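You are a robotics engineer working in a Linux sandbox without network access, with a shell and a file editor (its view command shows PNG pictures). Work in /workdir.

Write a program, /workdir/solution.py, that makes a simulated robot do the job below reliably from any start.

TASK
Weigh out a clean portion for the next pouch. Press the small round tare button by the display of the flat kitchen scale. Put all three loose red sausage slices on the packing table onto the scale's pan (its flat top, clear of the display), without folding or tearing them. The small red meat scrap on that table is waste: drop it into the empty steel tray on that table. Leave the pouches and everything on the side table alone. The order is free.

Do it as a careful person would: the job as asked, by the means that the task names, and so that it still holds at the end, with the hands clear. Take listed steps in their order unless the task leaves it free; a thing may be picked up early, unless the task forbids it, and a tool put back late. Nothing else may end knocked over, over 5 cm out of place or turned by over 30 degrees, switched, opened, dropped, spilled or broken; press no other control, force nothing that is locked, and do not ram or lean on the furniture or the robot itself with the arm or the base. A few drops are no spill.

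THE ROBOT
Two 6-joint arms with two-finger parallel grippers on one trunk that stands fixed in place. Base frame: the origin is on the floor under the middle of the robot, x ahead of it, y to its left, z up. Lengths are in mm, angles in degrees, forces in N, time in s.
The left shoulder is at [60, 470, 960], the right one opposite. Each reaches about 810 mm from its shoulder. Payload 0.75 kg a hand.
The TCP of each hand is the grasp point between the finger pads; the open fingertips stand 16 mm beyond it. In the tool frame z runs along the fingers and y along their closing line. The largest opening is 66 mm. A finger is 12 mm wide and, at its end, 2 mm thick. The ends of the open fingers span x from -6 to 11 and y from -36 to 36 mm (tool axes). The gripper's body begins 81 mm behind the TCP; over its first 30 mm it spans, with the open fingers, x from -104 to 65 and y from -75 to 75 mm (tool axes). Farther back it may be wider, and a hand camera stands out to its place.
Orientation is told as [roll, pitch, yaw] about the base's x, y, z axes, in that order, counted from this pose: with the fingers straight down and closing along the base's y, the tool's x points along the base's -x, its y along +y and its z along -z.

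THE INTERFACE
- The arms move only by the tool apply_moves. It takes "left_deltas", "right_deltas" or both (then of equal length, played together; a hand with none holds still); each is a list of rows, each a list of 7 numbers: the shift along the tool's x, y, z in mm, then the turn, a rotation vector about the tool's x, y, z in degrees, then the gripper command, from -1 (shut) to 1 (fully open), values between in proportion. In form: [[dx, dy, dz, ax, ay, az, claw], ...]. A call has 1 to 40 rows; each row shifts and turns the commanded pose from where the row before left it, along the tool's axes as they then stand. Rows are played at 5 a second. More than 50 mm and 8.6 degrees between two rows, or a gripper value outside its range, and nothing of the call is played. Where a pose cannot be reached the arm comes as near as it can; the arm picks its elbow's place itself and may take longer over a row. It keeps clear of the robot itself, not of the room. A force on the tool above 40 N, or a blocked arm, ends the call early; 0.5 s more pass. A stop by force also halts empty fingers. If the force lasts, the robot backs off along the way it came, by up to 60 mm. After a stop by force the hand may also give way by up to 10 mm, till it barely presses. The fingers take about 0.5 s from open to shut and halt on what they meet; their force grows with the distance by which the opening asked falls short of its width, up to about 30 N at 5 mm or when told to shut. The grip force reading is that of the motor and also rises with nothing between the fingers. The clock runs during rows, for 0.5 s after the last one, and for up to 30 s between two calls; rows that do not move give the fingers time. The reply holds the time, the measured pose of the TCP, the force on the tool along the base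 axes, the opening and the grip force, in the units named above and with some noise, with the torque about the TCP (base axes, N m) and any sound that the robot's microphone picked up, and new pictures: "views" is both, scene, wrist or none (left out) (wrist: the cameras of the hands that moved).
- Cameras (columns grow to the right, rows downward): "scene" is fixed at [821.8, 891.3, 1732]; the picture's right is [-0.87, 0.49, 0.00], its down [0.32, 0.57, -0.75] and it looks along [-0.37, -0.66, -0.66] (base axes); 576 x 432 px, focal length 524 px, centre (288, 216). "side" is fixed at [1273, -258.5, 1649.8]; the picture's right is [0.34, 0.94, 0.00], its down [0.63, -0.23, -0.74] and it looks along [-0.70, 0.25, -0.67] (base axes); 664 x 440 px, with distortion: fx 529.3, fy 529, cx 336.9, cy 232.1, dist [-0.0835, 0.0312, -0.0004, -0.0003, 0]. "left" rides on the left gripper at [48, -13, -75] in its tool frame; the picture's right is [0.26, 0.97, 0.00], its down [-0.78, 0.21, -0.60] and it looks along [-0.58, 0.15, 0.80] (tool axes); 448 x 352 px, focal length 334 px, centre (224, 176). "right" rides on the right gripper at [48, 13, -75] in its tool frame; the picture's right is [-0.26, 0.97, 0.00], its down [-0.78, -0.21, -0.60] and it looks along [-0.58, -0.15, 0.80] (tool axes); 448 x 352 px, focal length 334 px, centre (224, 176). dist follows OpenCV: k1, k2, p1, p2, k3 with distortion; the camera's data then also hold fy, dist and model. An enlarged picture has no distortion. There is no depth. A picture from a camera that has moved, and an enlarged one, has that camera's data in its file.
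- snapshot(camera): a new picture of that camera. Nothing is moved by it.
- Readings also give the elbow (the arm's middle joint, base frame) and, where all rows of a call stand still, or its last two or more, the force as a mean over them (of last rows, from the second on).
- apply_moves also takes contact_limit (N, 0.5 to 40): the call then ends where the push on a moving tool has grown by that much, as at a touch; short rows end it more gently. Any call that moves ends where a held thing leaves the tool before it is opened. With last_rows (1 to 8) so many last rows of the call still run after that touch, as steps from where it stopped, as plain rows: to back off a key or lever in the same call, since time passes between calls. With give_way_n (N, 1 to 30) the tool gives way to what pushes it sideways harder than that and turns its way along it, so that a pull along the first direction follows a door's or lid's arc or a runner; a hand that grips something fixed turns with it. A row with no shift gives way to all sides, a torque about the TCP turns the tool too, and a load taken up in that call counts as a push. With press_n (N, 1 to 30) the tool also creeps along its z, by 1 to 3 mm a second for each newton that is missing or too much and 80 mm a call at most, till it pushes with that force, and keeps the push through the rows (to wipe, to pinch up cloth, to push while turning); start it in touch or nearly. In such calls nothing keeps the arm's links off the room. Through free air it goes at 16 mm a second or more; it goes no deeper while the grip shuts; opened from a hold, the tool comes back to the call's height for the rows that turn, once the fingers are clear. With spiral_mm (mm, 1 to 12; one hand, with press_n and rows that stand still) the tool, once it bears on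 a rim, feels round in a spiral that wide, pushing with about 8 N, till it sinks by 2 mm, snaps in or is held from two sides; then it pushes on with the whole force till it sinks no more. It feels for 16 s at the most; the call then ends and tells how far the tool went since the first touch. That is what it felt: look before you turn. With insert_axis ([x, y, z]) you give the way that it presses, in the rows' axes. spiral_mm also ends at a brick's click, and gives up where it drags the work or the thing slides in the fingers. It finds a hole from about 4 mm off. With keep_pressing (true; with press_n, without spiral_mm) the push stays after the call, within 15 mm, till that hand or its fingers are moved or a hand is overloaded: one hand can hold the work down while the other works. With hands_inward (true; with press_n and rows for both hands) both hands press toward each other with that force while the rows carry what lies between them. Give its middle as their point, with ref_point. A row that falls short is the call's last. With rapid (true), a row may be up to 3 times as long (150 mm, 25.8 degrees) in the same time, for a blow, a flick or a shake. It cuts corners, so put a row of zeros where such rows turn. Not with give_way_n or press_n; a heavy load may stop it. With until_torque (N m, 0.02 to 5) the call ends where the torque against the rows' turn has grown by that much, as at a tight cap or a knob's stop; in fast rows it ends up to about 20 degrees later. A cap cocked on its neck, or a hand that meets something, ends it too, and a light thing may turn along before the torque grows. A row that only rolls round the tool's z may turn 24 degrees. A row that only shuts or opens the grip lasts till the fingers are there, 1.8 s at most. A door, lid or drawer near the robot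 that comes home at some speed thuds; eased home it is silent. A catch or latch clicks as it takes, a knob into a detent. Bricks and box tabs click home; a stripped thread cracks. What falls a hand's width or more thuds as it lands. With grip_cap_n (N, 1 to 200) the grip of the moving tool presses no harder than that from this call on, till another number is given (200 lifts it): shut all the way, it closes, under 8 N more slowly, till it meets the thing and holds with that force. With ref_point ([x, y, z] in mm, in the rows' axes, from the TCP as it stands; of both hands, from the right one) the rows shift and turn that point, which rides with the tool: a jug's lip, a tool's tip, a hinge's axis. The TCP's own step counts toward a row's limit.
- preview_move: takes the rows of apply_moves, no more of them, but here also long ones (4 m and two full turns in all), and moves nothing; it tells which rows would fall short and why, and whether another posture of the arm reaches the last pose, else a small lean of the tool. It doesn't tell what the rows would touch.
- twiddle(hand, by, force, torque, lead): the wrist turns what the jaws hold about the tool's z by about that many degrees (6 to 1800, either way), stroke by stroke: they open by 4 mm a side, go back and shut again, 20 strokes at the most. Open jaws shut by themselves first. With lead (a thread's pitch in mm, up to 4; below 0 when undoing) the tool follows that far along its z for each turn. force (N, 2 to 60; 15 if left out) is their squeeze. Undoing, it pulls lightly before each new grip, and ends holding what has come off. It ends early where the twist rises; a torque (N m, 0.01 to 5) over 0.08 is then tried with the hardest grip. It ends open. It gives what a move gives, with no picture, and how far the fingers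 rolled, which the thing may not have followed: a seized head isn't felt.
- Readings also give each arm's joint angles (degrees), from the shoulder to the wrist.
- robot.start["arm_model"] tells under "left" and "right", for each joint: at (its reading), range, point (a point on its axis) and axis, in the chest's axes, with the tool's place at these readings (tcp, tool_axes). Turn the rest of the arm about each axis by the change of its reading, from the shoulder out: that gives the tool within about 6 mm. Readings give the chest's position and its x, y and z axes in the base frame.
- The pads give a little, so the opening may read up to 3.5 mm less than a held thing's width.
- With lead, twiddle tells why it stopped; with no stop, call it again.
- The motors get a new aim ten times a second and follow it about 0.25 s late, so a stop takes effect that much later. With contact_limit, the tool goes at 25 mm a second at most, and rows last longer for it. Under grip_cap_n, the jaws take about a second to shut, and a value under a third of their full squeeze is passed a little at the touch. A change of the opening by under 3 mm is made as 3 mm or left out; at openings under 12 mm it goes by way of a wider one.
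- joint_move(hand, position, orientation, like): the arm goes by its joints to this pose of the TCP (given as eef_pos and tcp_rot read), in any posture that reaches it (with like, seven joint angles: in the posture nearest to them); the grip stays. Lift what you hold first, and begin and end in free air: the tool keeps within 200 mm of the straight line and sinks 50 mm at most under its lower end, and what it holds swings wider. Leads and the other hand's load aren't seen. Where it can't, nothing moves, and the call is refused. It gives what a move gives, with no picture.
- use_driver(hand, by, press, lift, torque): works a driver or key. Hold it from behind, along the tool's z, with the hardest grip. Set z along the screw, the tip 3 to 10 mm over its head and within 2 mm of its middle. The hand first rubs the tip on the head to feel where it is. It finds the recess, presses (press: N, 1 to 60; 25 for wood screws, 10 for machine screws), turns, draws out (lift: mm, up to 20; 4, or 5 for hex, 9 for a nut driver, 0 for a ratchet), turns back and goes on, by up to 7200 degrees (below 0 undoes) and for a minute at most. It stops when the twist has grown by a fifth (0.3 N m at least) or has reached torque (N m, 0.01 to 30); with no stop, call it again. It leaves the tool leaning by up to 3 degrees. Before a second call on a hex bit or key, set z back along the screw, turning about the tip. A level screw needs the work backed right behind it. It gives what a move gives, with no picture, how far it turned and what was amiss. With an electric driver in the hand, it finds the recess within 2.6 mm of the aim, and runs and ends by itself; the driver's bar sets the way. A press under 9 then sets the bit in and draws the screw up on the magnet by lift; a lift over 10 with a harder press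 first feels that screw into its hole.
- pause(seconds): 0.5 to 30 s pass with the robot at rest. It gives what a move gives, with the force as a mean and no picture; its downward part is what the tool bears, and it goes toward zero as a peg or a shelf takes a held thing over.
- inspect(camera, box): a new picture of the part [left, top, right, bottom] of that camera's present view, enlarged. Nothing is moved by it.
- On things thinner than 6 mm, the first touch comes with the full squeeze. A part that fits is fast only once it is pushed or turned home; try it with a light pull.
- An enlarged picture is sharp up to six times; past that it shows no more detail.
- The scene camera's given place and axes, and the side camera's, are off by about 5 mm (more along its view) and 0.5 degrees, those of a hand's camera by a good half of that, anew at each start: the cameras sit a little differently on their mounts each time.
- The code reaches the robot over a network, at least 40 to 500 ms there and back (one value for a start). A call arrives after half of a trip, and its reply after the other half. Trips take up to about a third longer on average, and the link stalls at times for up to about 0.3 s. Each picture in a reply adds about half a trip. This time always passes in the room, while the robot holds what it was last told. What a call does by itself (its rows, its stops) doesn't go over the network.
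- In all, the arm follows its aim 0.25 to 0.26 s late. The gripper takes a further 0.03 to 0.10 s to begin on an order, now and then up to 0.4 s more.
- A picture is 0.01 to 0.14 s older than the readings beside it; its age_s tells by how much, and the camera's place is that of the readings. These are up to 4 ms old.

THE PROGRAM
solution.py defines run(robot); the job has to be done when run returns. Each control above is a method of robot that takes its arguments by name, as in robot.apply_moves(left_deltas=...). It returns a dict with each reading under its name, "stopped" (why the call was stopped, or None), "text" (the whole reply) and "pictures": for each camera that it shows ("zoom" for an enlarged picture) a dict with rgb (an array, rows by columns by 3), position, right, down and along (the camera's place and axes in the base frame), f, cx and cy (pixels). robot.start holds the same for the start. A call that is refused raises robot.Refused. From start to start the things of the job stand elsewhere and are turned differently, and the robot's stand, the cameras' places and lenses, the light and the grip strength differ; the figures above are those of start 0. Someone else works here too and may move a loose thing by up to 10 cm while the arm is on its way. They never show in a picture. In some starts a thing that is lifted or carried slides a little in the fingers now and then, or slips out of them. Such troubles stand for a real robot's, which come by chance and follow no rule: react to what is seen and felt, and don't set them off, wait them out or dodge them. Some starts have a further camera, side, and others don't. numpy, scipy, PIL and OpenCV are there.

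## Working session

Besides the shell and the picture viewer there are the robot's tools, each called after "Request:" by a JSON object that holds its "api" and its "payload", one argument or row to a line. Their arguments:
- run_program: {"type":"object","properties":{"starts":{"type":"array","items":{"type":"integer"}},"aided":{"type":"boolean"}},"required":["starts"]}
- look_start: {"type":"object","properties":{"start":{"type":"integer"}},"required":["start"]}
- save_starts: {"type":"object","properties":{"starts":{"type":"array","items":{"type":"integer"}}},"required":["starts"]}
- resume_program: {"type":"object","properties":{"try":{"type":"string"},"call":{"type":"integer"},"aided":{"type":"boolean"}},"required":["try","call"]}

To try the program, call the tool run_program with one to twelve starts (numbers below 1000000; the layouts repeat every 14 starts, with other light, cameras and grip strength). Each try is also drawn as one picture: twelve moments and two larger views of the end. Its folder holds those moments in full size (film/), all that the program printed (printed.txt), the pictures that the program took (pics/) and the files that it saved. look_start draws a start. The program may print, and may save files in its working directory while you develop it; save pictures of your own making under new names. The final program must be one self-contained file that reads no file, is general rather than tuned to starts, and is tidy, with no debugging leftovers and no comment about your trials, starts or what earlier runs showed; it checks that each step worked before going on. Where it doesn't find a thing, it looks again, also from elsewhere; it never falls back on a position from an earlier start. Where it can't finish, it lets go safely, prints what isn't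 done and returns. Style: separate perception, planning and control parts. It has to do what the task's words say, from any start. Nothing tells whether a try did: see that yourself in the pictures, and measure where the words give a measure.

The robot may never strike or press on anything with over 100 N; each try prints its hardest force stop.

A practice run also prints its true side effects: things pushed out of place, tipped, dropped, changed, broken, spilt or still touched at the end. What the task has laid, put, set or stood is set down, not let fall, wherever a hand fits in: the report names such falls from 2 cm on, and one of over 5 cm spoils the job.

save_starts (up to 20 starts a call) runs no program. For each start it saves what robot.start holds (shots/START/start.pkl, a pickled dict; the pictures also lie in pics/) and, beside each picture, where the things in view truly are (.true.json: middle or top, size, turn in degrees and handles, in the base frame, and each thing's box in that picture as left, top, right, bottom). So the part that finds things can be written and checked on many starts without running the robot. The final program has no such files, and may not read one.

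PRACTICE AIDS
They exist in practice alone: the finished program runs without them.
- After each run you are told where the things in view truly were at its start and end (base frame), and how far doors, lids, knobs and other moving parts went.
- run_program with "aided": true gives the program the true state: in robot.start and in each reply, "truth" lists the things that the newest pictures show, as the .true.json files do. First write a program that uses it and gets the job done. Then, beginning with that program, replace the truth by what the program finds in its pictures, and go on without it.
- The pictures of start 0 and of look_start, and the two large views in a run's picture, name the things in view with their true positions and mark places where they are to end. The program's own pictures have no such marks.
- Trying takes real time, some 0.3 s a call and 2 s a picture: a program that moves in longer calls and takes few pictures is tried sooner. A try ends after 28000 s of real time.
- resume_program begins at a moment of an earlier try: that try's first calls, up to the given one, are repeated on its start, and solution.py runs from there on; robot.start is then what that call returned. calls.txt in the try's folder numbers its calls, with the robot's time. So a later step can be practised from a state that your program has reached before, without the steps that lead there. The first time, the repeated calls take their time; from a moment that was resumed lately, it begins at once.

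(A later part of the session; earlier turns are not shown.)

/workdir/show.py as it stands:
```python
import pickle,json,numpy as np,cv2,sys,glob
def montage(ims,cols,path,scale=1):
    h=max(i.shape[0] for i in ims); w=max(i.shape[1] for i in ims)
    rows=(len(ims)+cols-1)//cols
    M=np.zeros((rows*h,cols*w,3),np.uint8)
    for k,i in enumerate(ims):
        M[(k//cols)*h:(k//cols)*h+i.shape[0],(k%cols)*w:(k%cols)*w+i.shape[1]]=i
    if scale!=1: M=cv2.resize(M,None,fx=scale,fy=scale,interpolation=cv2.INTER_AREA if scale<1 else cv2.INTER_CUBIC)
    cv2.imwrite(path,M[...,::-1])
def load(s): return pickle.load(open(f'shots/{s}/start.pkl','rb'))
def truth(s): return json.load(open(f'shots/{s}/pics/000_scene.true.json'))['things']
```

View /workdir/v/sc0.png

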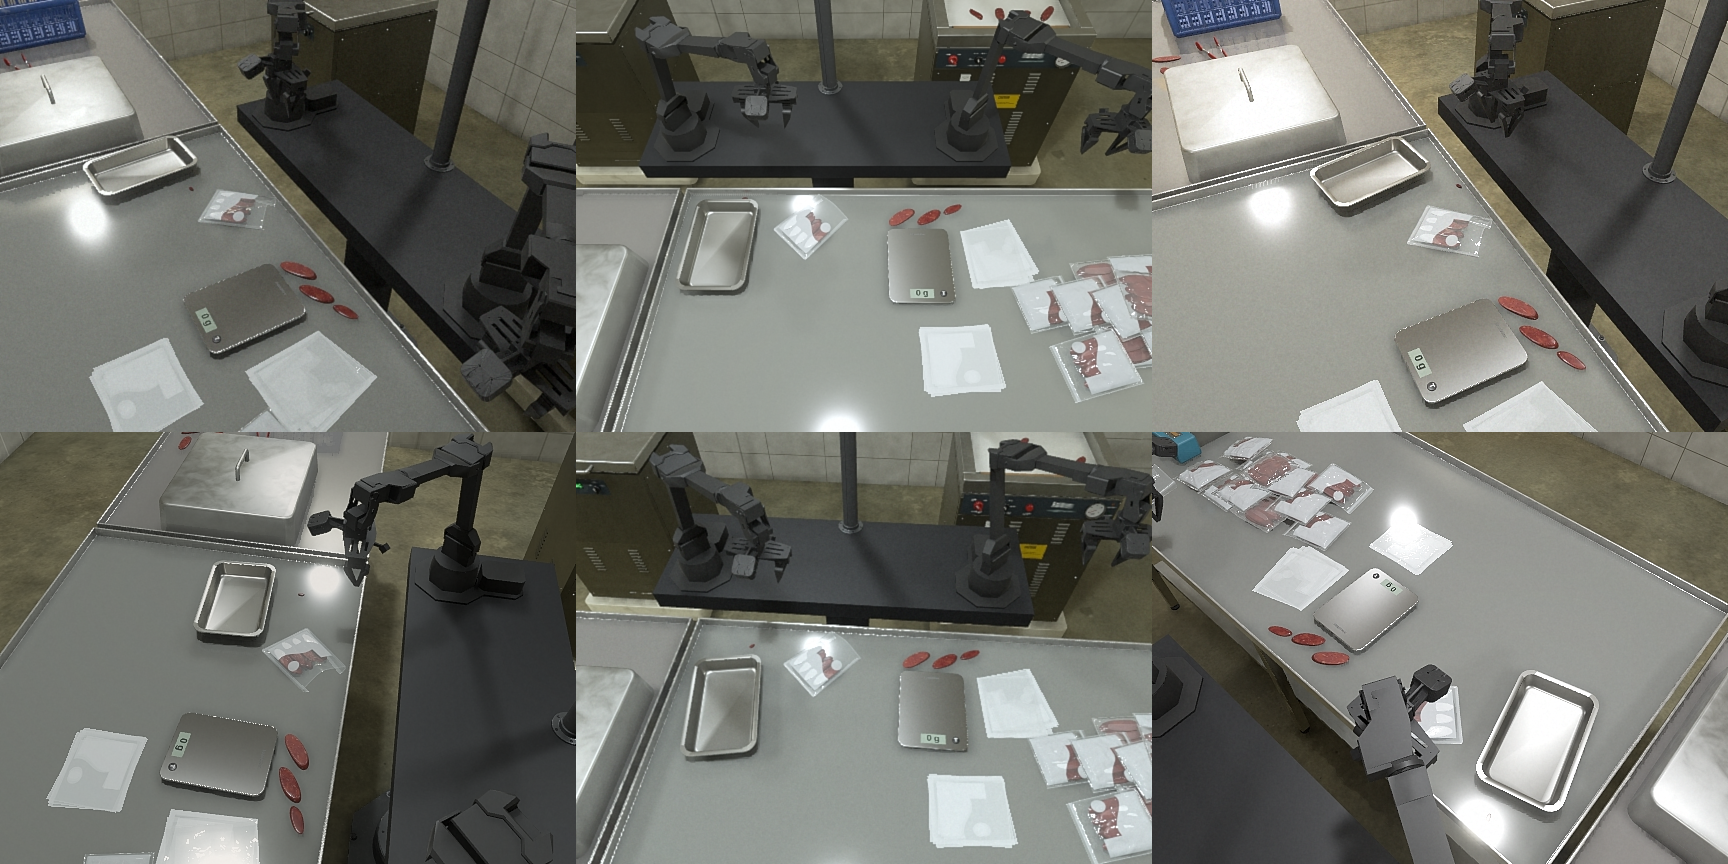

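View /workdir/v/sc1.png

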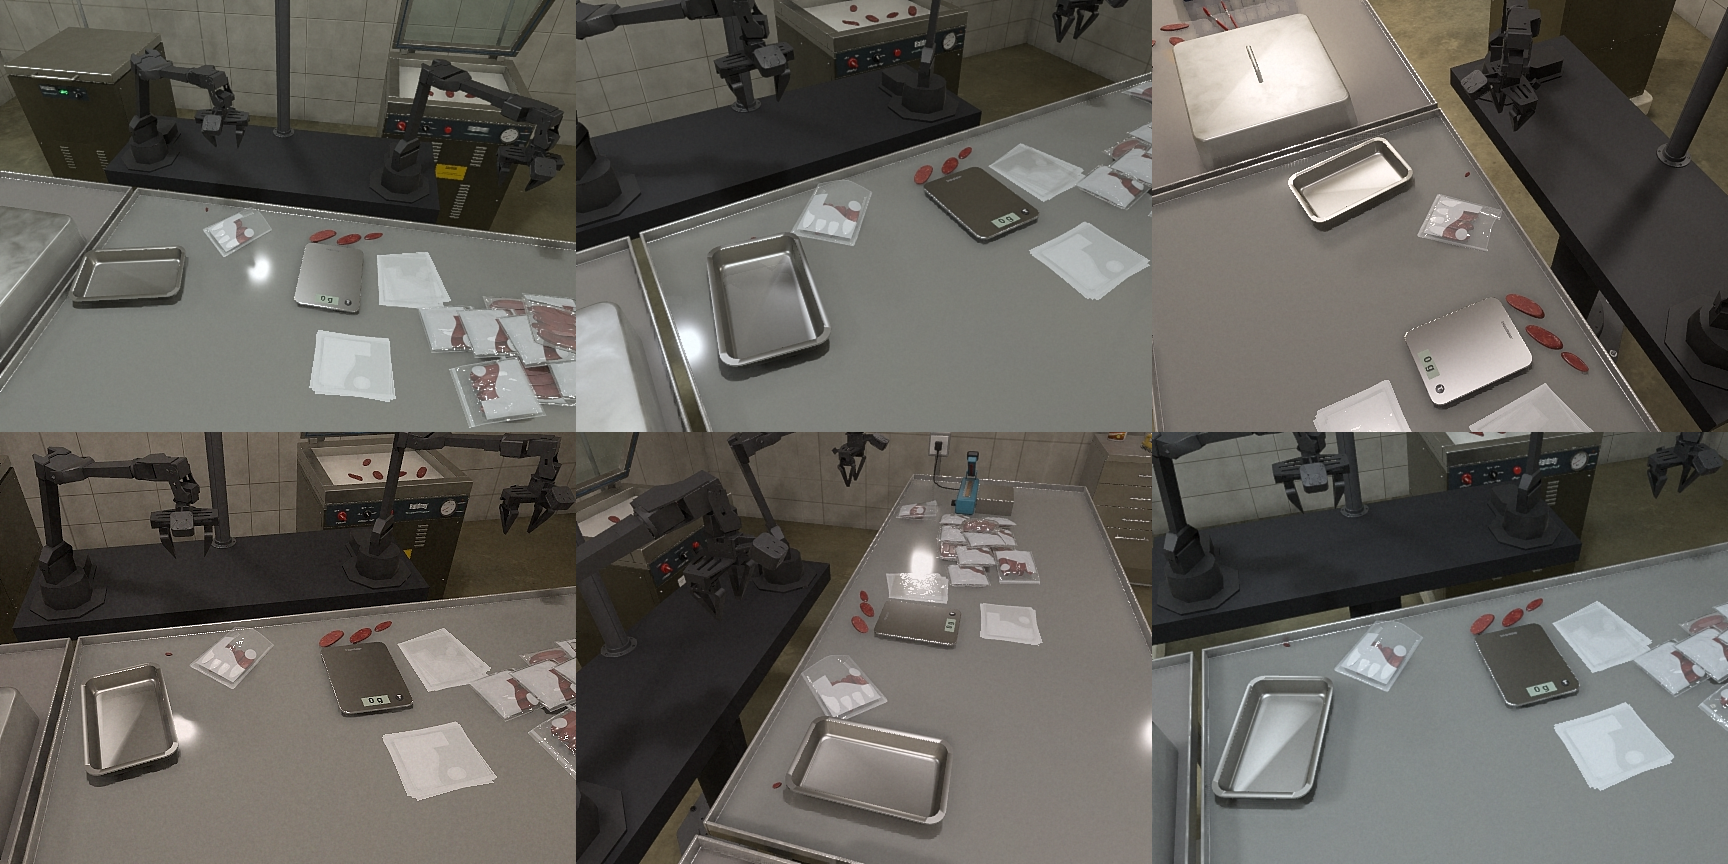

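```bash
cd /workdir; python3 -c "
from show import *
montage([load(s)['pictures']['side']['rgb'] for s in range(9)],3,f'v/sd0.png',0.9)
montage([load(s)['pictures'][c]['rgb'] for s in range(6) for c in ('left','right')],4,f'v/h0.png')
"
```

```text
(no output)
```

View /workdir/v/sd0.png

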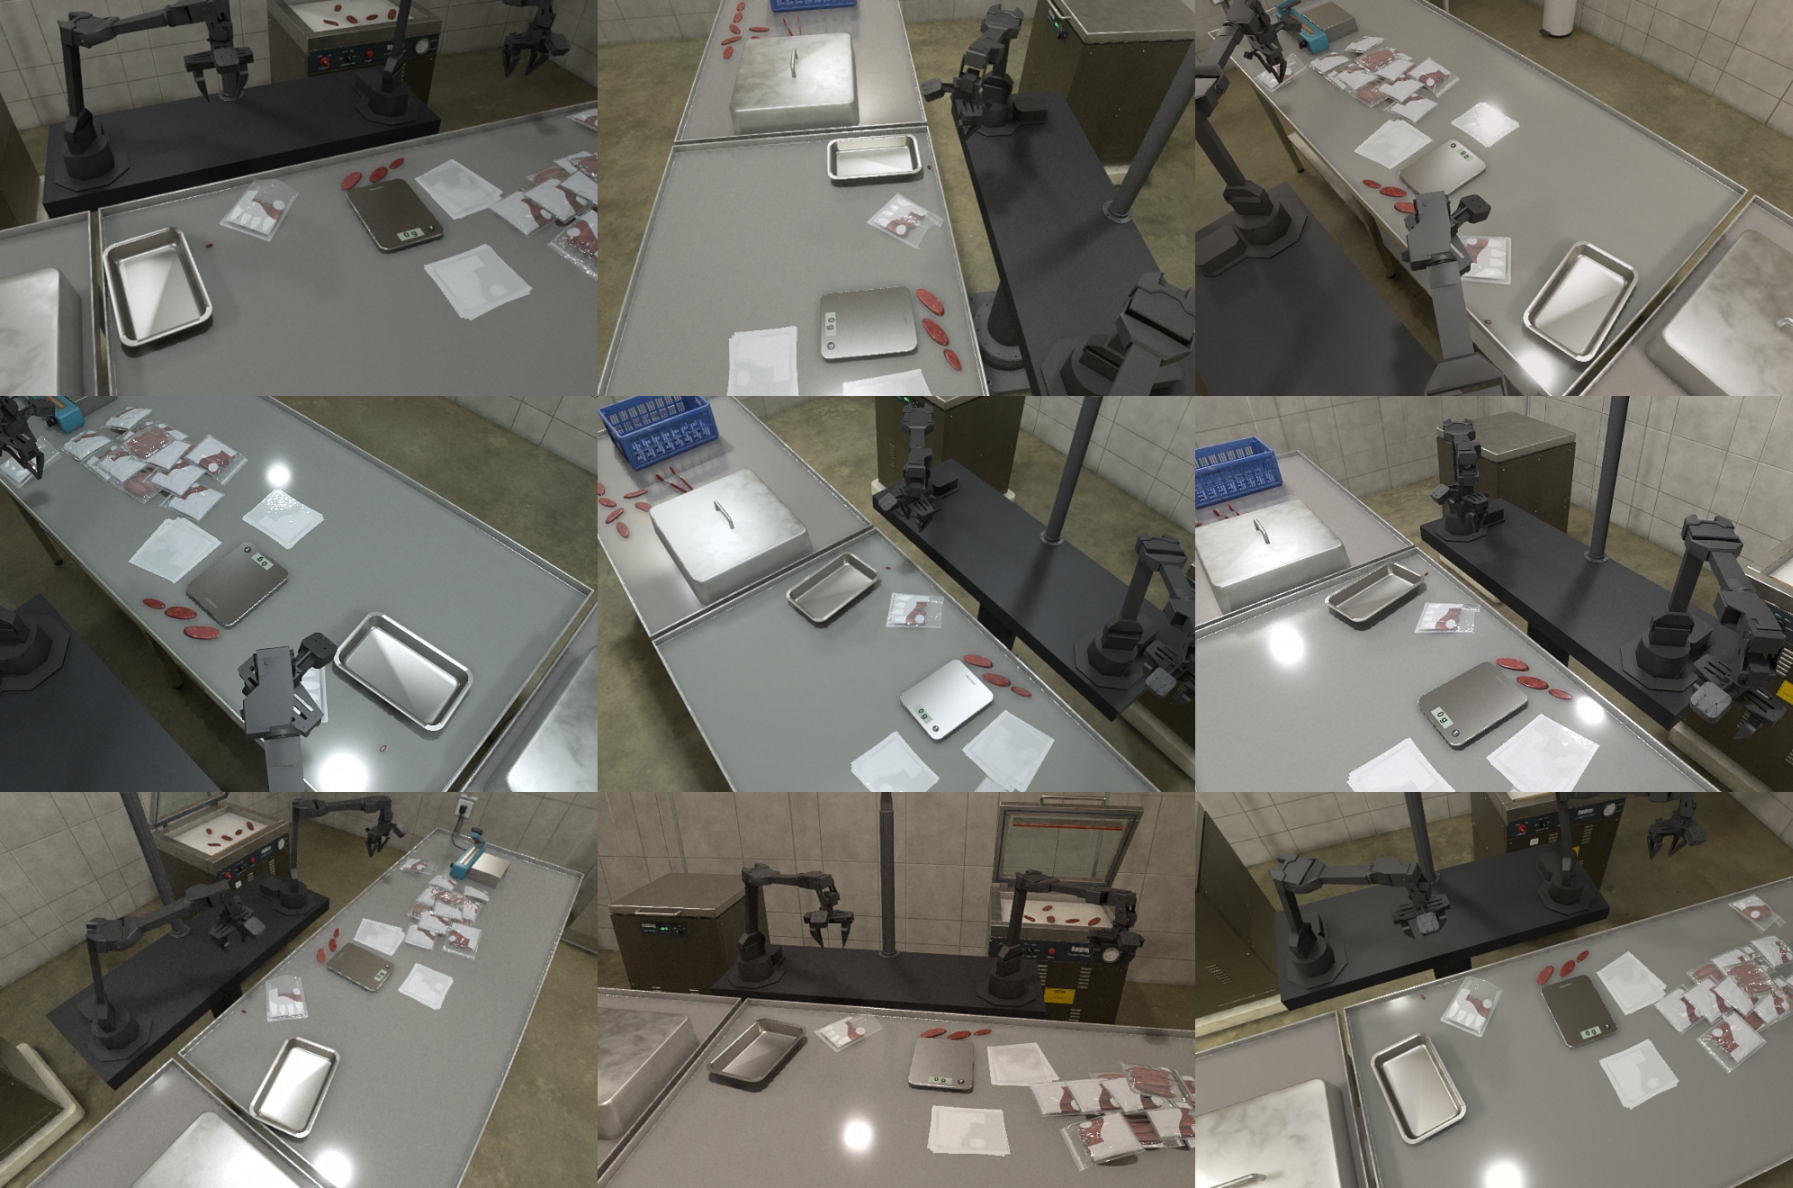

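View /workdir/v/h0.png

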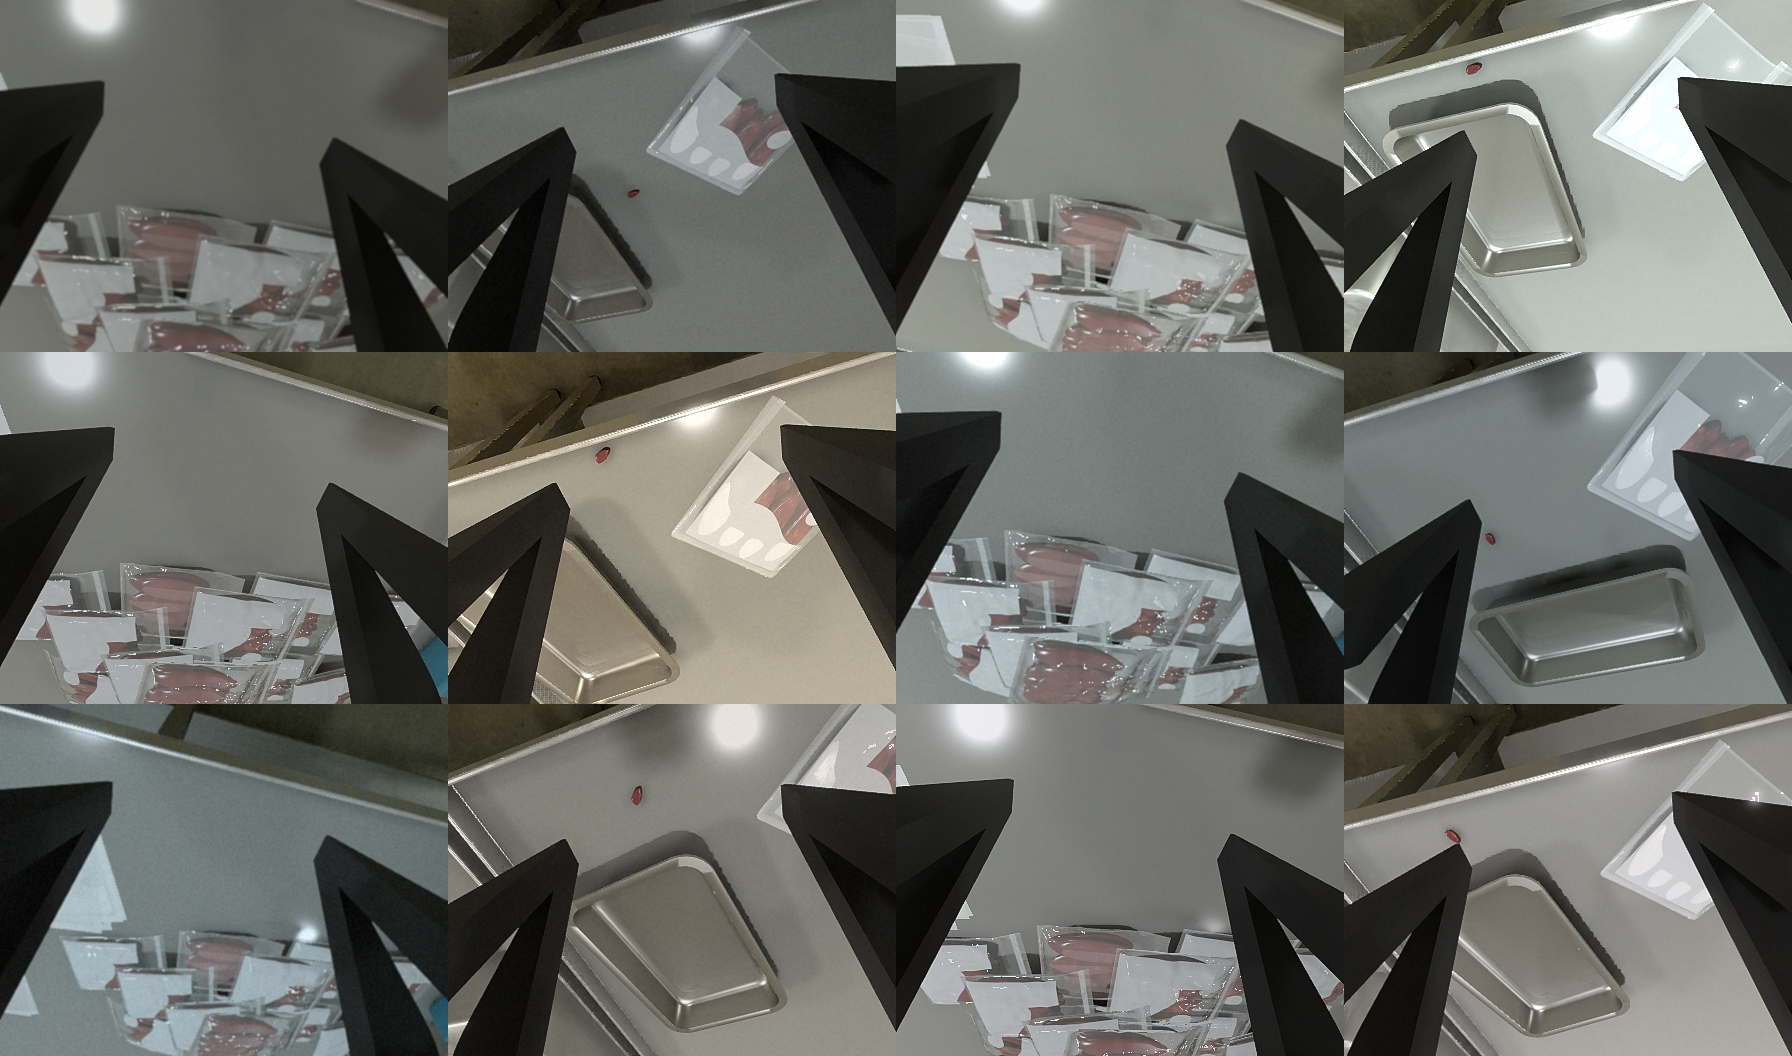

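Request:
{"api": "save_starts", "payload": {
  "starts": [14,15,16,17,18,19,20,21,22,23,24,25,26,27,28,29,30,31,32,33]
}}

```text
shots/14: start.pkl, pics/000_scene.true.json, pics/000_right.true.json, pics/000_left.true.json, pics/000_side.true.json
shots/15: start.pkl, pics/000_scene.true.json, pics/000_right.true.json, pics/000_left.true.json, pics/000_side.true.json
shots/16: start.pkl, pics/000_scene.true.json, pics/000_right.true.json, pics/000_left.true.json, pics/000_side.true.json
shots/17: start.pkl, pics/000_scene.true.json, pics/000_right.true.json, pics/000_left.true.json, pics/000_side.true.json
shots/18: start.pkl, pics/000_scene.true.json, pics/000_right.true.json, pics/000_left.true.json, pics/000_side.true.json
shots/19: start.pkl, pics/000_scene.true.json, pics/000_right.true.json, pics/000_left.true.json, pics/000_side.true.json
shots/20: start.pkl, pics/000_scene.true.json, pics/000_right.true.json, pics/000_left.true.json, pics/000_side.true.json
shots/21: start.pkl, pics/000_scene.true.json, pics/000_right.true.json, pics/000_left.true.json, pics/000_side.true.json
shots/22: start.pkl, pics/000_scene.true.json, pics/000_right.true.json, pics/000_left.true.json, pics/000_side.true.json
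shots/23: start.pkl, pics/000_scene.true.json, pics/000_right.true.json, pics/000_left.true.json, pics/000_side.true.json
shots/24: start.pkl, pics/000_scene.true.json, pics/000_right.true.json, pics/000_left.true.json, pics/000_side.true.json
shots/25: start.pkl, pics/000_scene.true.json, pics/000_right.true.json, pics/000_left.true.json, pics/000_side.true.json
shots/26: start.pkl, pics/000_scene.true.json, pics/000_right.true.json, pics/000_left.true.json, pics/000_side.true.json
shots/27: start.pkl, pics/000_scene.true.json, pics/000_right.true.json, pics/000_left.true.json, pics/000_side.true.json
shots/28: start.pkl, pics/000_scene.true.json, pics/000_right.true.json, pics/000_left.true.json, pics/000_side.true.json
shots/29: start.pkl, pics/000_scene.true.json, pics/000_right.true.json, pics/000_left.true.json, pics/000_side.true.json
shots/30: start.pkl, pics/000_scene.true.json, pics/000_right.true.json, pics/000_left.true.json, pics/000_side.true.json
shots/31: start.pkl, pics/000_scene.true.json, pics/000_right.true.json, pics/000_left.true.json, pics/000_side.true.json
shots/32: start.pkl, pics/000_scene.true.json, pics/000_right.true.json, pics/000_left.true.json, pics/000_side.true.json
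shots/33: start.pkl, pics/000_scene.true.json, pics/000_right.true.json, pics/000_left.true.json, pics/000_side.true.json
```

```bash
cd /workdir; cat > devlib.py <<'E'
import numpy as np, pickle, cv2
from scipy.spatial.transform import Rotation as Rot
R0=np.diag([-1.,1.,-1.])
def rmat(rpy): return Rot.from_euler('xyz',rpy,degrees=True).as_matrix()@R0
def rpy(R): return Rot.from_matrix(R@R0).as_euler('xyz',degrees=True)
class Dev:
    def __init__(s,robot):
        s.r=robot; s.last=robot.start; s.log=[('start',None,robot.start)]
        s.cmd={h:[np.array(robot.start[h+'_eef_pos']),rmat(robot.start[h+'_tcp_rot'])] for h in('left','right')}
        s.claw={'left':1.,'right':1.}
    def call(s,name,tag='',**k):
        o=getattr(s.r,name)(**k); s.log.append((tag or name,k,o))
        if 'left_eef_pos' in o: s.last=o
        return o
    def say(s,h,tag=''):
        o=s.last
        print(f"{tag:10s} t={o['clock']} cmd={np.round(s.cmd[h][0],1)} {np.round(rpy(s.cmd[h][1]),1)} pos={o[h+'_eef_pos']} rot={o[h+'_tcp_rot']} F={o[h+'_contact_force']} T={o[h+'_ft_torque']} w={o[h+'_gripper_width']} g={o[h+'_grip_force']} stop={o['stopped']}",{k:v for k,v in o.items() if 'sound' in k})
    def go(s,h,p=None,R=None,claw=None,step=30,hold=0,tag='',**k):
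        p0,Rc=s.cmd[h]
        p=p0 if p is None else np.array(p,float); R=Rc if R is None else R
        if claw is not None: s.claw[h]=claw
        rv=Rot.from_matrix(Rc.T@R).as_rotvec()
        n=int(max(1,np.ceil(np.linalg.norm(p-p0)/step),np.ceil(np.degrees(np.linalg.norm(rv))/8)))
        rows=[]
        for i in range(n):
            Ri=Rc@Rot.from_rotvec(rv*i/n).as_matrix()
            rows.append([*(Ri.T@(p-p0)/n),*np.degrees(rv/n),s.claw[h]])
        rows+=[[0,0,0,0,0,0,s.claw[h]]]*hold
        rows=[[float(v) for v in r] for r in rows]
        o=s.call('apply_moves',tag,**{h+'_deltas':rows},**k)
        s.cmd[h]=[p,R]
        s.say(h,tag)
        return o
    def save(s,name='log.pkl'):
        pickle.dump(s.log,open(name,'wb'))
def things(o,name): return [t for t in o['truth'] if t['name']==name]
E
cat > exp1.py <<'E'
def run(robot):
    d=Dev(robot)
    tr=robot.start['truth']; print(type(tr))
    sl=things(robot.start,'loose sausage slice')
    print(sl)
    o=d.call('inspect',camera='scene',box=[170,245,330,365]); print(o['text'],{k:v for k,v in o['pictures']['zoom'].items() if k!='rgb'},o['pictures']['zoom']['rgb'].shape)
    o=d.call('inspect',camera='scene',box=[270,250,366,322])
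    o=d.go('left',[400,270,1080],rmat([0,0,0]),views='wrist',hold=2); print(o['text'])
    o=d.go('left',views='none',hold=2)
    o=d.go('left',views='none',hold=2)
    o=d.go('left',[450,250,1000],views='wrist',hold=2)
    o=d.go('left',[400,250,1000],views='wrist',hold=2)
    o=d.go('left',[400,300,1000],views='wrist',hold=2)
    o=d.go('left',[389,270,920],rmat([0,0,35]),views='wrist',hold=2)
    o=d.go('left',[389,270,900],rmat([0,0,35]),views='both',hold=2)
    o=d.go('left',[389,270,960],rmat([0,0,35]),views='none',hold=2)
    o=d.go('left',[631,285,960],rmat([0,0,0]),claw=-1,views='wrist',hold=2)
    o=d.go('left',[631,285,920],rmat([0,0,0]),claw=-1,views='both',hold=2)
    d.save()
E
cat devlib.py exp1.py > solution.py
```

```text
(no output)
```

Request:
{"api": "run_program", "payload": {
  "starts": [0],
  "aided": true
}}

```text
start 0: the program ran to its end; ended at 23 s after 13 calls; force stops 0; side effects: none; picture: runs/003_start0/film.png
truly, at the start (base frame, mm): kitchen scale tare button middle [631.0, 285.0, 869.0], slid to -0.0 (shut 0.0, open 2.0); loose sausage slice middle [388.0, 190.0, 855.0]; kitchen scale pan top [527.0, 230.0, 868.0], turned 90.0 degrees; loose sausage slice middle [389.0, 270.0, 854.0]; loose sausage slice middle [360.0, 340.0, 853.0]; sausage scrap middle [492.0, -213.0, 852.0], turned -76.0 degrees; steel tray middle [586.0, -343.0, 870.0], turned 6.0 degrees; slice of the part-filled pouch middle [400.0, -111.0, 861.0]; slice of the part-filled pouch middle [407.0, -104.0, 854.0]; part-filled pouch middle [418.0, -68.0, 861.0]; slice of the part-filled pouch middle [426.0, -96.0, 862.0]; slice of the part-filled pouch middle [428.0, -78.0, 854.0]; slice of the part-filled pouch middle [445.0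, -75.0, 862.0]; slice of the part-filled pouch middle [451.0, -55.0, 854.0]; slice of the part-filled pouch middle [462.0, -51.0, 861.0]; sealed sausage pack middle [595.0, 795.0, 894.0], turned 4.0 degrees
truly, at the end (base frame, mm): kitchen scale tare button middle [631.0, 285.0, 869.0], slid to -0.0 (shut 0.0, open 2.0); loose sausage slice middle [388.0, 190.0, 855.0]; kitchen scale pan top [527.0, 230.0, 868.0], turned 90.0 degrees; loose sausage slice middle [389.0, 270.0, 854.0]; loose sausage slice middle [360.0, 340.0, 853.0]; sausage scrap middle [492.0, -213.0, 852.0], turned -76.0 degrees; steel tray middle [586.0, -343.0, 870.0], turned 6.0 degrees; kitchen scale middle [545.0, 230.0, 859.0], turned 90.0 degrees; lower pouch of the fan middle [512.0, 434.0, 851.0]; lower pouch of the fan middle [511.0, 435.0, 852.0]; lower pouch of the fan middle [508.0, 443.0, 851.0]; lower pouch of the fan middle [497.0, 449.0, 850.0]; spare pouch middle [786.0, 314.0, 851.0]; spare pouch middle [787.0, 312.0, 851.0]; top pouch of the fan middle [494.0, 452.0, 852.0]; spare pouch middle [788.0, 317.0, 850.0]
truly, parts that move: kitchen scale tare button slides from 0 (shut) to 2 (open) mm: -0 at the start, -0 to -0 on the way, -0 at the end
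left_eef_pos: [398.4, 271.0, 1076.2]
left_tcp_rot: [0.8, 0.0, -0.2]
left_contact_force: [-14.0, 9.6, -10.2]
left_mean force: [-13.53, 8.15, -9.8]
left_ft_torque: [-0.29, -0.33, -0.03]
left_gripper_width: 66.1
left_grip_force: 0.1
left_joint angles: [30.8, 6.9, 0.0, 78.3, -0.6, 95.3, 30.5]
left_elbow: [142.0, 421.0, 1251.0]
right_eef_pos: [269.5, -107.2, 1105.2]
right_tcp_rot: [-0.6, 0.4, 0.1]
right_contact_force: [-3.7, -5.9, -4.7]
right_mean force: [-3.24, -5.8, -5.03]
right_ft_torque: [0.15, -0.17, -0.02]
right_gripper_width: 66.1
right_grip_force: 0.1
right_joint angles: [60.0, 13.8, 0.0, 63.2, 0.1, 103.8, 59.8]
right_elbow: [125.0, -357.9, 1236.7]
left joints allow a turn about the tool's z of: [200.0, -140.0]
chest position: [0.1, -0.0, 960.1]
chest axes: [[1.0, 0.0, 0.0], [0.0, 1.0, 0.0], [0.0, 0.0, 1.0]]
           t=6.3 cmd=[ 400.  270. 1080.] [0. 0. 0.] pos=[398.6, 270.7, 1076.7] rot=[0.8, 0.0, -0.2] F=[-12.5, 8.7, -8.8] T=[-0.28, -0.32, -0.06] w=66.1 g=0.1 stop=None {}
           t=7.7 cmd=[ 400.  270. 1080.] [0. 0. 0.] pos=[398.6, 270.8, 1076.8] rot=[0.7, -0.1, -0.2] F=[-11.2, 8.0, -7.8] T=[-0.24, -0.27, -0.04] w=66.1 g=0.1 stop=None {}
           t=9.6 cmd=[ 450.  250. 1000.] [0. 0. 0.] pos=[446.6, 251.0, 997.0] rot=[0.9, 0.1, 0.0] F=[-5.7, 1.8, 1.6] T=[0.17, 0.44, 0.04] w=66.1 g=0.0 stop=None {}
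           t=11.3 cmd=[ 400.  250. 1000.] [0. 0. 0.] pos=[402.1, 250.8, 986.2] rot=[1.6, 1.2, 0.0] F=[15.6, -9.2, 4.5] T=[0.21, 0.38, -0.02] w=66.1 g=0.0 stop=None {}
           t=13.0 cmd=[ 400.  300. 1000.] [0. 0. 0.] pos=[399.8, 299.9, 988.7] rot=[1.4, 1.2, -0.1] F=[15.0, -8.2, 3.0] T=[0.16, 0.42, 0.05] w=66.1 g=0.0 stop=None {}
           t=15.2 cmd=[389. 270. 920.] [ 0.  0. 35.] pos=[390.0, 273.4, 922.0] rot=[0.3, -0.9, 35.0] F=[3.2, -1.3, 6.9] T=[0.24, 0.36, -0.03] w=66.1 g=0.1 stop=None {}
           t=16.7 cmd=[389. 270. 900.] [ 0.  0. 35.] pos=[390.2, 272.4, 902.1] rot=[0.3, -0.9, 35.0] F=[3.3, -1.7, 6.7] T=[0.22, 0.39, 0.01] w=66.1 g=0.0 stop=None {}
           t=18.5 cmd=[389. 270. 960.] [ 0.  0. 35.] pos=[388.2, 273.9, 946.6] rot=[2.4, 0.0, 35.1] F=[-1.2, 0.3, -9.2] T=[-0.26, -0.41, -0.02] w=66.1 g=0.0 stop=None {}
           t=20.9 cmd=[631. 285. 960.] [0. 0. 0.] pos=[599.3, 284.3, 958.9] rot=[0.8, -0.3, 4.6] F=[-21.6, 7.4, -5.1] T=[-0.06, -0.27, 0.03] w=0.0 g=23.1 stop=None {}
           t=22.5 cmd=[631. 285. 920.] [0. 0. 0.] pos=[597.3, 285.3, 895.4] rot=[1.8, 1.9, 4.4] F=[36.7, -14.4, 2.3] T=[0.19, 0.39, 0.02] w=0.0 g=24.0 stop=None {}
```

```bash
cd /workdir; ls -R runs/003_start0 | head -80; cat runs/003_start0/calls.txt | cut -c1-200; head -c 3500 runs/003_start0/printed.txt
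```

```text
runs/003_start0:
calls.txt
film
film.png
log.pkl
pics
printed.txt
solution.py

runs/003_start0/film:
00_0s.png
01_0s.png
02_6s.png
03_6s.png
04_11s.png
05_11s.png
06_17s.png
07_17s.png
08_23s.png
09_23s.png
10_23s.png
11_23s.png

runs/003_start0/pics:
000_left.json
000_left.png
000_right.json
000_right.png
000_scene.json
000_scene.png
000_side.json
000_side.png
001_zoom.json
001_zoom.png
002_zoom.json
002_zoom.png
003_left.json
003_left.png
007_left.json
007_left.png
008_left.json
008_left.png
010_left.json
010_left.png
011_left.json
011_left.png
012_left.json
012_left.png
012_scene.json
012_scene.png
014_left.json
014_left.png
015_left.json
015_left.png
015_scene.json
015_scene.png
1 0.2 s inspect
2 0.5 s inspect
3 4.8 s apply_moves
4 6.3 s apply_moves
5 7.7 s apply_moves
6 9.6 s apply_moves
7 11.3 s apply_moves
8 13.0 s apply_moves
9 15.2 s apply_moves
10 16.7 s apply_moves
11 18.5 s apply_moves
12 20.9 s apply_moves
13 22.5 s apply_moves
<class 'list'>
[{'name': 'loose sausage slice', 'centre': [388.0, 190.0, 855.0], 'corners': [[419.0, 165.0, 856.0], [374.0, 227.0, 852.0], [359.0, 222.0, 851.0], [410.0, 153.0, 858.0]], 'top_z': 859.0}, {'name': 'loose sausage slice', 'centre': [389.0, 270.0, 854.0], 'corners': [[415.0, 247.0, 855.0], [378.0, 303.0, 852.0], [361.0, 291.0, 851.0], [399.0, 236.0, 855.0]], 'top_z': 858.0}, {'name': 'loose sausage slice', 'centre': [360.0, 340.0, 853.0], 'corners': [[377.0, 320.0, 852.0], [350.0, 367.0, 855.0], [345.0, 365.0, 855.0], [370.0, 313.0, 851.0]], 'top_z': 856.0}]
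3.60 times; it has an f, cx and cy of its own {'position': array([ 821.8,  891.3, 1732. ]), 'right': array([-0.8721,  0.4894,  0.    ]), 'down': array([ 0.321 ,  0.5719, -0.7549]), 'along': array([-0.3695, -0.6583, -0.6558]), 'f': 1888.0, 'cx': 424.8, 'cy': -104.4, 'age_s': 0.083} (432, 576, 3)
           t=4.8 cmd=[ 400.  270. 1080.] [0. 0. 0.] pos=[398.4, 271.0, 1076.2] rot=[0.8, 0.0, -0.2] F=[-14.0, 9.6, -10.2] T=[-0.29, -0.33, -0.03] w=66.1 g=0.1 stop=None {}
clock: 4.8
left_eef_pos: [398.4, 271.0, 1076.2]
left_tcp_rot: [0.8, 0.0, -0.2]
left_contact_force: [-14.0, 9.6, -10.2]
left_mean force: [-13.53, 8.15, -9.8]
left_ft_torque: [-0.29, -0.33, -0.03]
left_gripper_width: 66.1
left_grip_force: 0.1
left_joint angles: [30.8, 6.9, 0.0, 78.3, -0.6, 95.3, 30.5]
left_elbow: [142.0, 421.0, 1251.0]
right_eef_pos: [269.5, -107.2, 1105.2]
right_tcp_rot: [-0.6, 0.4, 0.1]
right_contact_force: [-3.7, -5.9, -4.7]
right_mean force: [-3.24, -5.8, -5.03]
right_ft_torque: [0.15, -0.17, -0.02]
right_gripper_width: 66.1
right_grip_force: 0.1
right_joint angles: [60.0, 13.8, 0.0, 63.2, 0.1, 103.8, 59.8]
right_elbow: [125.0, -357.9, 1236.7]
left joints allow a turn about the tool's z of: [200.0, -140.0]
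chest position: [0.1, -0.0, 960.1]
chest axes: [[1.0, 0.0, 0.0], [0.0, 1.0, 0.0], [0.0, 0.0, 1.0]]
           t=6.3 cmd=[ 400.  270. 1080.] [0. 0. 0.] pos=[398.6, 270.7, 1076.7] rot=[0.8, 0.0, -0.2] F=[-12.5, 8.7, -8.8] T=[-0.28, -0.32, -0.06] w=66.1 g=0.1 stop=None {}
           t=7.7 cmd=[ 400.  270. 1080.] [0. 0. 0.] pos=[398.6, 270.8, 1076.8] rot=[0.7, -0.1, -0.2] F=[-11.2, 8.0, -7.8] T=[-0.24, -0.27, -0.04] w=66.1 g=0.1 stop=None {}
           t=9.6 cmd=[ 450.  250. 1000.] [0. 0. 0.] pos=[446.6, 251.0, 997.0] rot=[0.9, 0.1, 0.0] F=[-5.7, 1.8, 1.6] T=[0.17, 0.44, 0.04] w=66.1 g=0.0 stop=None {}
           t=11.3 cmd=[ 400.  250. 1000.] [0. 0. 0.] pos=[402.1, 250.8, 986.2] rot=[1.6, 1.2, 0.0] F=[15.6, -9.2, 4.5] T=[0.21, 0.38, -0.02] w=66.1 g=0.0 stop=None {}
           t=13.0 cmd=[ 400.  300. 1000.] [0. 0. 0.] pos=[399.8, 299.9, 988.7] rot=[1.4, 1.2, -0.1] F=[15.0, -8.2, 3.0] T=[0.16, 0.42, 0.05] w=66.1 g=0.0 stop=None {}
           t=15.2 cmd=[389. 270. 920.] [ 0.  0. 35.] pos=[390.0, 273.4, 922.0] rot=[0.3, -0.9, 35.0] F=[3.2, -1.3, 6.9] T=[0.24, 0.36, -0.03] w=66.1 g=0.1 stop=None {}
           t=16.7 cmd=[389. 270. 900.] [ 0.  0. 35.] pos=[390.2, 272.4, 902.1] rot=[0.3, -0.9, 35.0] F=[3.3, -1.7, 6.7] T=[0.22, 0.39, 0.01] w=66.1 g=0.0 stop=None {}
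           t=18.5 cmd=[389. 270. 960.] [ 0.  0. 35.] pos=[388.2, 273.9, 946.6] rot=[2.4, 0.0, 35.1] F=[-1.2, 0.3, -9.2] T=[-0.26, -0.41, -0.02] w=66.1 g=0.0 stop=None {}
           t=20.9 cmd=[631. 285. 960.] [0. 0. 0.] pos=[599.3, 284.3, 958.9] rot=[0.8, -0.3, 4.6] F=[-21.6, 7.4, -5.1] T=[-0.06, -0.27, 0.03] w=0.0 g=23.1 stop=None {}
           t=22.5 cmd=[631. 285. 920.] [0. 0. 0.] pos=[597.3, 285.3, 895.4] rot=[1.8, 1.9, 4.4] F=[36.7, -14
```

View /workdir/runs/003_start0/film.png

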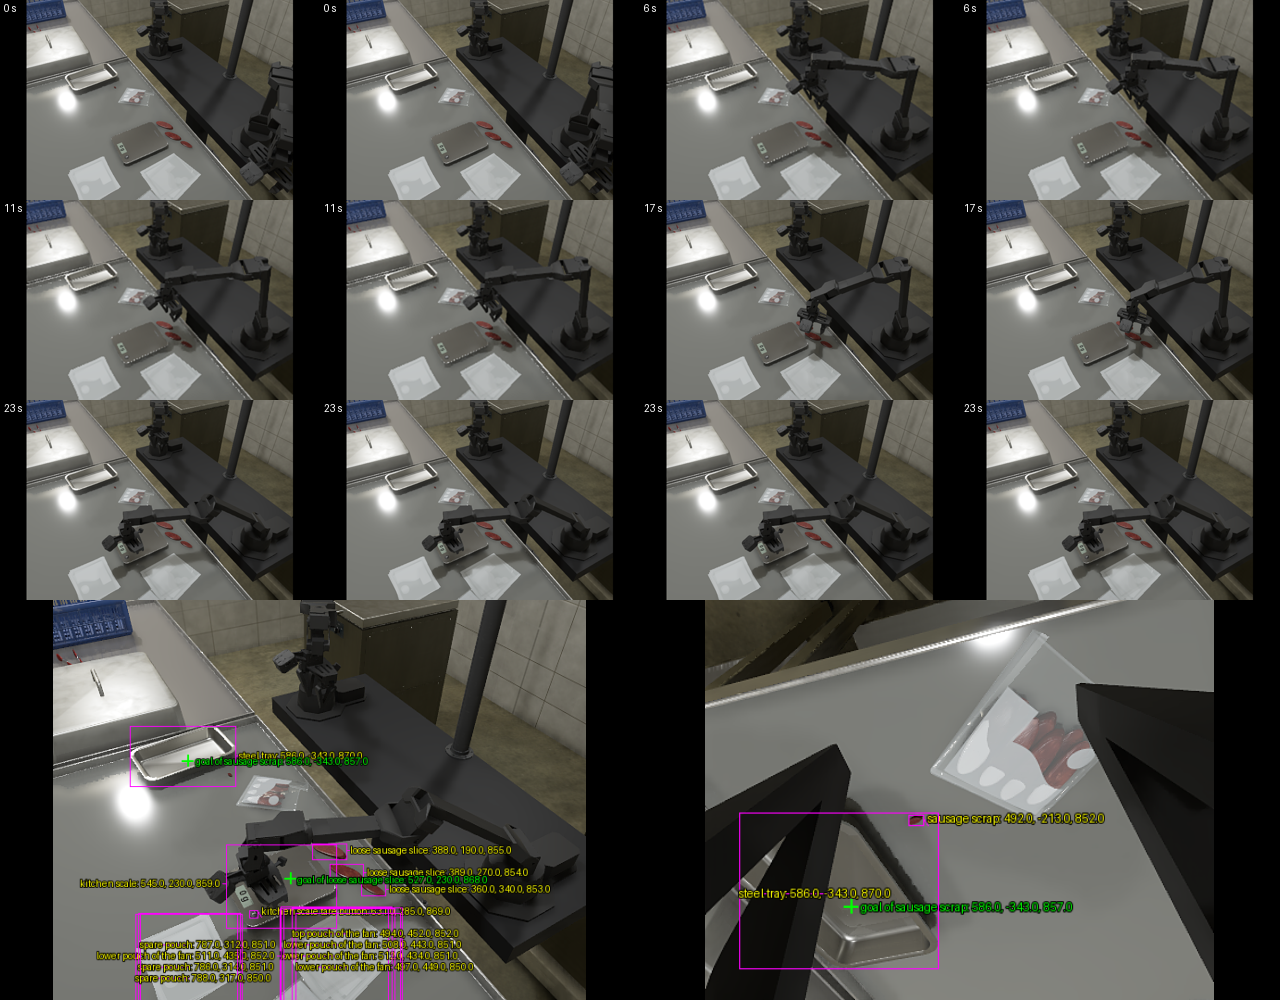

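```bash
cd /workdir; python3 -c "
import pickle
from show import *
L=pickle.load(open('runs/003_start0/log.pkl','rb'))
for t,k,o in L[-2:]:
    print(t,k);print(o['text'][:900]); print([a for a in o if not a.startswith('right')])
ims=[o['pictures']['zoom']['rgb'] for t,k,o in L if 'zoom' in o.get('pictures',{})]
montage(ims,2,'v/a.png',1.3)
ims=[o['pictures']['left']['rgb'] for t,k,o in L[1:] if 'left' in o.get('pictures',{})]
montage(ims,4,'v/b.png')
"
```

```text
apply_moves {'left_deltas': [[-22.982049029244635, -14.057579659179806, 0.0, 0.0, 0.0, 3.888888888888889, -1.0], [-23.88254225040027, -12.466527147310757, 0.0, 0.0, 0.0, 3.888888888888889, -1.0], [-24.673053974944043, -10.818065030599882, 0.0, 0.0, 0.0, 3.888888888888889, -1.0], [-25.349943817290413, -9.119784642030204, 0.0, 0.0, 0.0, 3.888888888888889, -1.0], [-25.910094631989683, -7.3795067327111745, 0.0, 0.0, 0.0, 3.888888888888889, -1.0], [-26.35092686849474, -5.605245456537335, 0.0, 0.0, 0.0, 3.888888888888889, -1.0], [-26.67041045024934, -3.8051714642077648, 0.0, 0.0, 0.0, 3.888888888888889, -1.0], [-26.867074123393834, -1.987574276562114, 0.0, 0.0, 0.0, 3.888888888888889, -1.0], [-26.94001223203638, -0.16082411050772974, 0.0, 0.0, 0.0, 3.888888888888889, -1.0], [0.0, 0.0, 0.0, 0.0, 0.0, 0.0, -1.0], [0.0, 0.0, 0.0, 0.0, 0.0, 0.0, -1.0]], 'views': 'wrist'}
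clock: 20.9
left_eef_pos: [599.3, 284.3, 958.9]
left_tcp_rot: [0.8, -0.3, 4.6]
left_contact_force: [-21.6, 7.4, -5.1]
left_ft_torque: [-0.06, -0.27, 0.03]
left_gripper_width: 0.0
left_grip_force: 23.1
left_joint angles: [19.3, 55.6, 0.0, 19.2, -0.9, 105.2, 23.6]
left_elbow: [325.0, 377.0, 1079.9]
left hand out of reach, approached as far as the arm can: row 8 (row 8: the arm is stretched; short by 4.0 mm and 0.0 degrees)
right_eef_pos: [269.4, -106.9, 1105.4]
right_tcp_rot: [-0.6, 0.4, 0.1]
right_contact_force: [-0.7, -2.1, -1.5]
right_ft_torque: [0.06, -0.07, -0.01]
right_gripper_width: 66.1
right_grip_force: 0.1
right_joint angles: [60.0, 13.8, 0.0, 63.1, 0.1, 103.8, 59.8]
right_elbow: [125.0, -357.9, 1236.7]
left joints allow a turn about the tool's z of: [190.0, -150.0]
chest position: [0.1, -0.0, 960.1]
chest axes: [[1.0, 0.0, 0.0], [0.0, 1.0, 0.0], [0.0, 0.0, 1.0]]
['stopped', 'text', 'clock', 'left_eef_pos', 'left_tcp_rot', 'left_contact_force', 'left_ft_torque', 'left_gripper_width', 'left_grip_force', 'left_joint angles', 'left_elbow', 'left hand out of reach, approached as far as the arm can', "left joints allow a turn about the tool's z of", 'chest position', 'chest axes', 'truth', 'pictures']
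apply_moves {'left_deltas': [[0.0, 0.0, 20.0, 0.0, 0.0, 0.0, -1.0], [0.0, 0.0, 20.0, 0.0, 0.0, 0.0, -1.0], [0.0, 0.0, 0.0, 0.0, 0.0, 0.0, -1.0], [0.0, 0.0, 0.0, 0.0, 0.0, 0.0, -1.0]], 'views': 'both'}
clock: 22.5
left_eef_pos: [597.3, 285.3, 895.4]
left_tcp_rot: [1.8, 1.9, 4.4]
left_contact_force: [36.7, -14.4, 2.3]
left_mean force: [35.12, -12.73, 2.39]
left_ft_torque: [0.19, 0.39, 0.02]
left_gripper_width: 0.0
left_grip_force: 24.0
left_joint angles: [19.3, 53.7, 0.0, 35.4, -0.9, 93.5, 23.6]
left_elbow: [320.8, 378.0, 1089.9]
right_eef_pos: [269.4, -106.9, 1105.3]
right_tcp_rot: [-0.6, 0.4, 0.1]
right_contact_force: [-1.5, -1.1, -1.6]
right_mean force: [-1.23, -1.54, -0.87]
right_ft_torque: [0.09, -0.03, 0.0]
right_gripper_width: 66.1
right_grip_force: 0.2
right_joint angles: [60.0, 13.8, 0.0, 63.1, 0.1, 103.9, 59.8]
right_elbow: [125.0, -357.9, 1236.7]
left joints allow a turn about the tool's z of: [190.0, -150.0]
chest position: [0.1, -0.0, 960.1]
chest axes: [[1.0, 0.0, 0.0], [0.0, 1.0, 0.0], [0.0, 0.0, 1.0]]
['stopped', 'text', 'clock', 'left_eef_pos', 'left_tcp_rot', 'left_contact_force', 'left_mean force', 'left_ft_torque', 'left_gripper_width', 'left_grip_force', 'left_joint angles', 'left_elbow', "left joints allow a turn about the tool's z of", 'chest position', 'chest axes', 'truth', 'pictures']
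```

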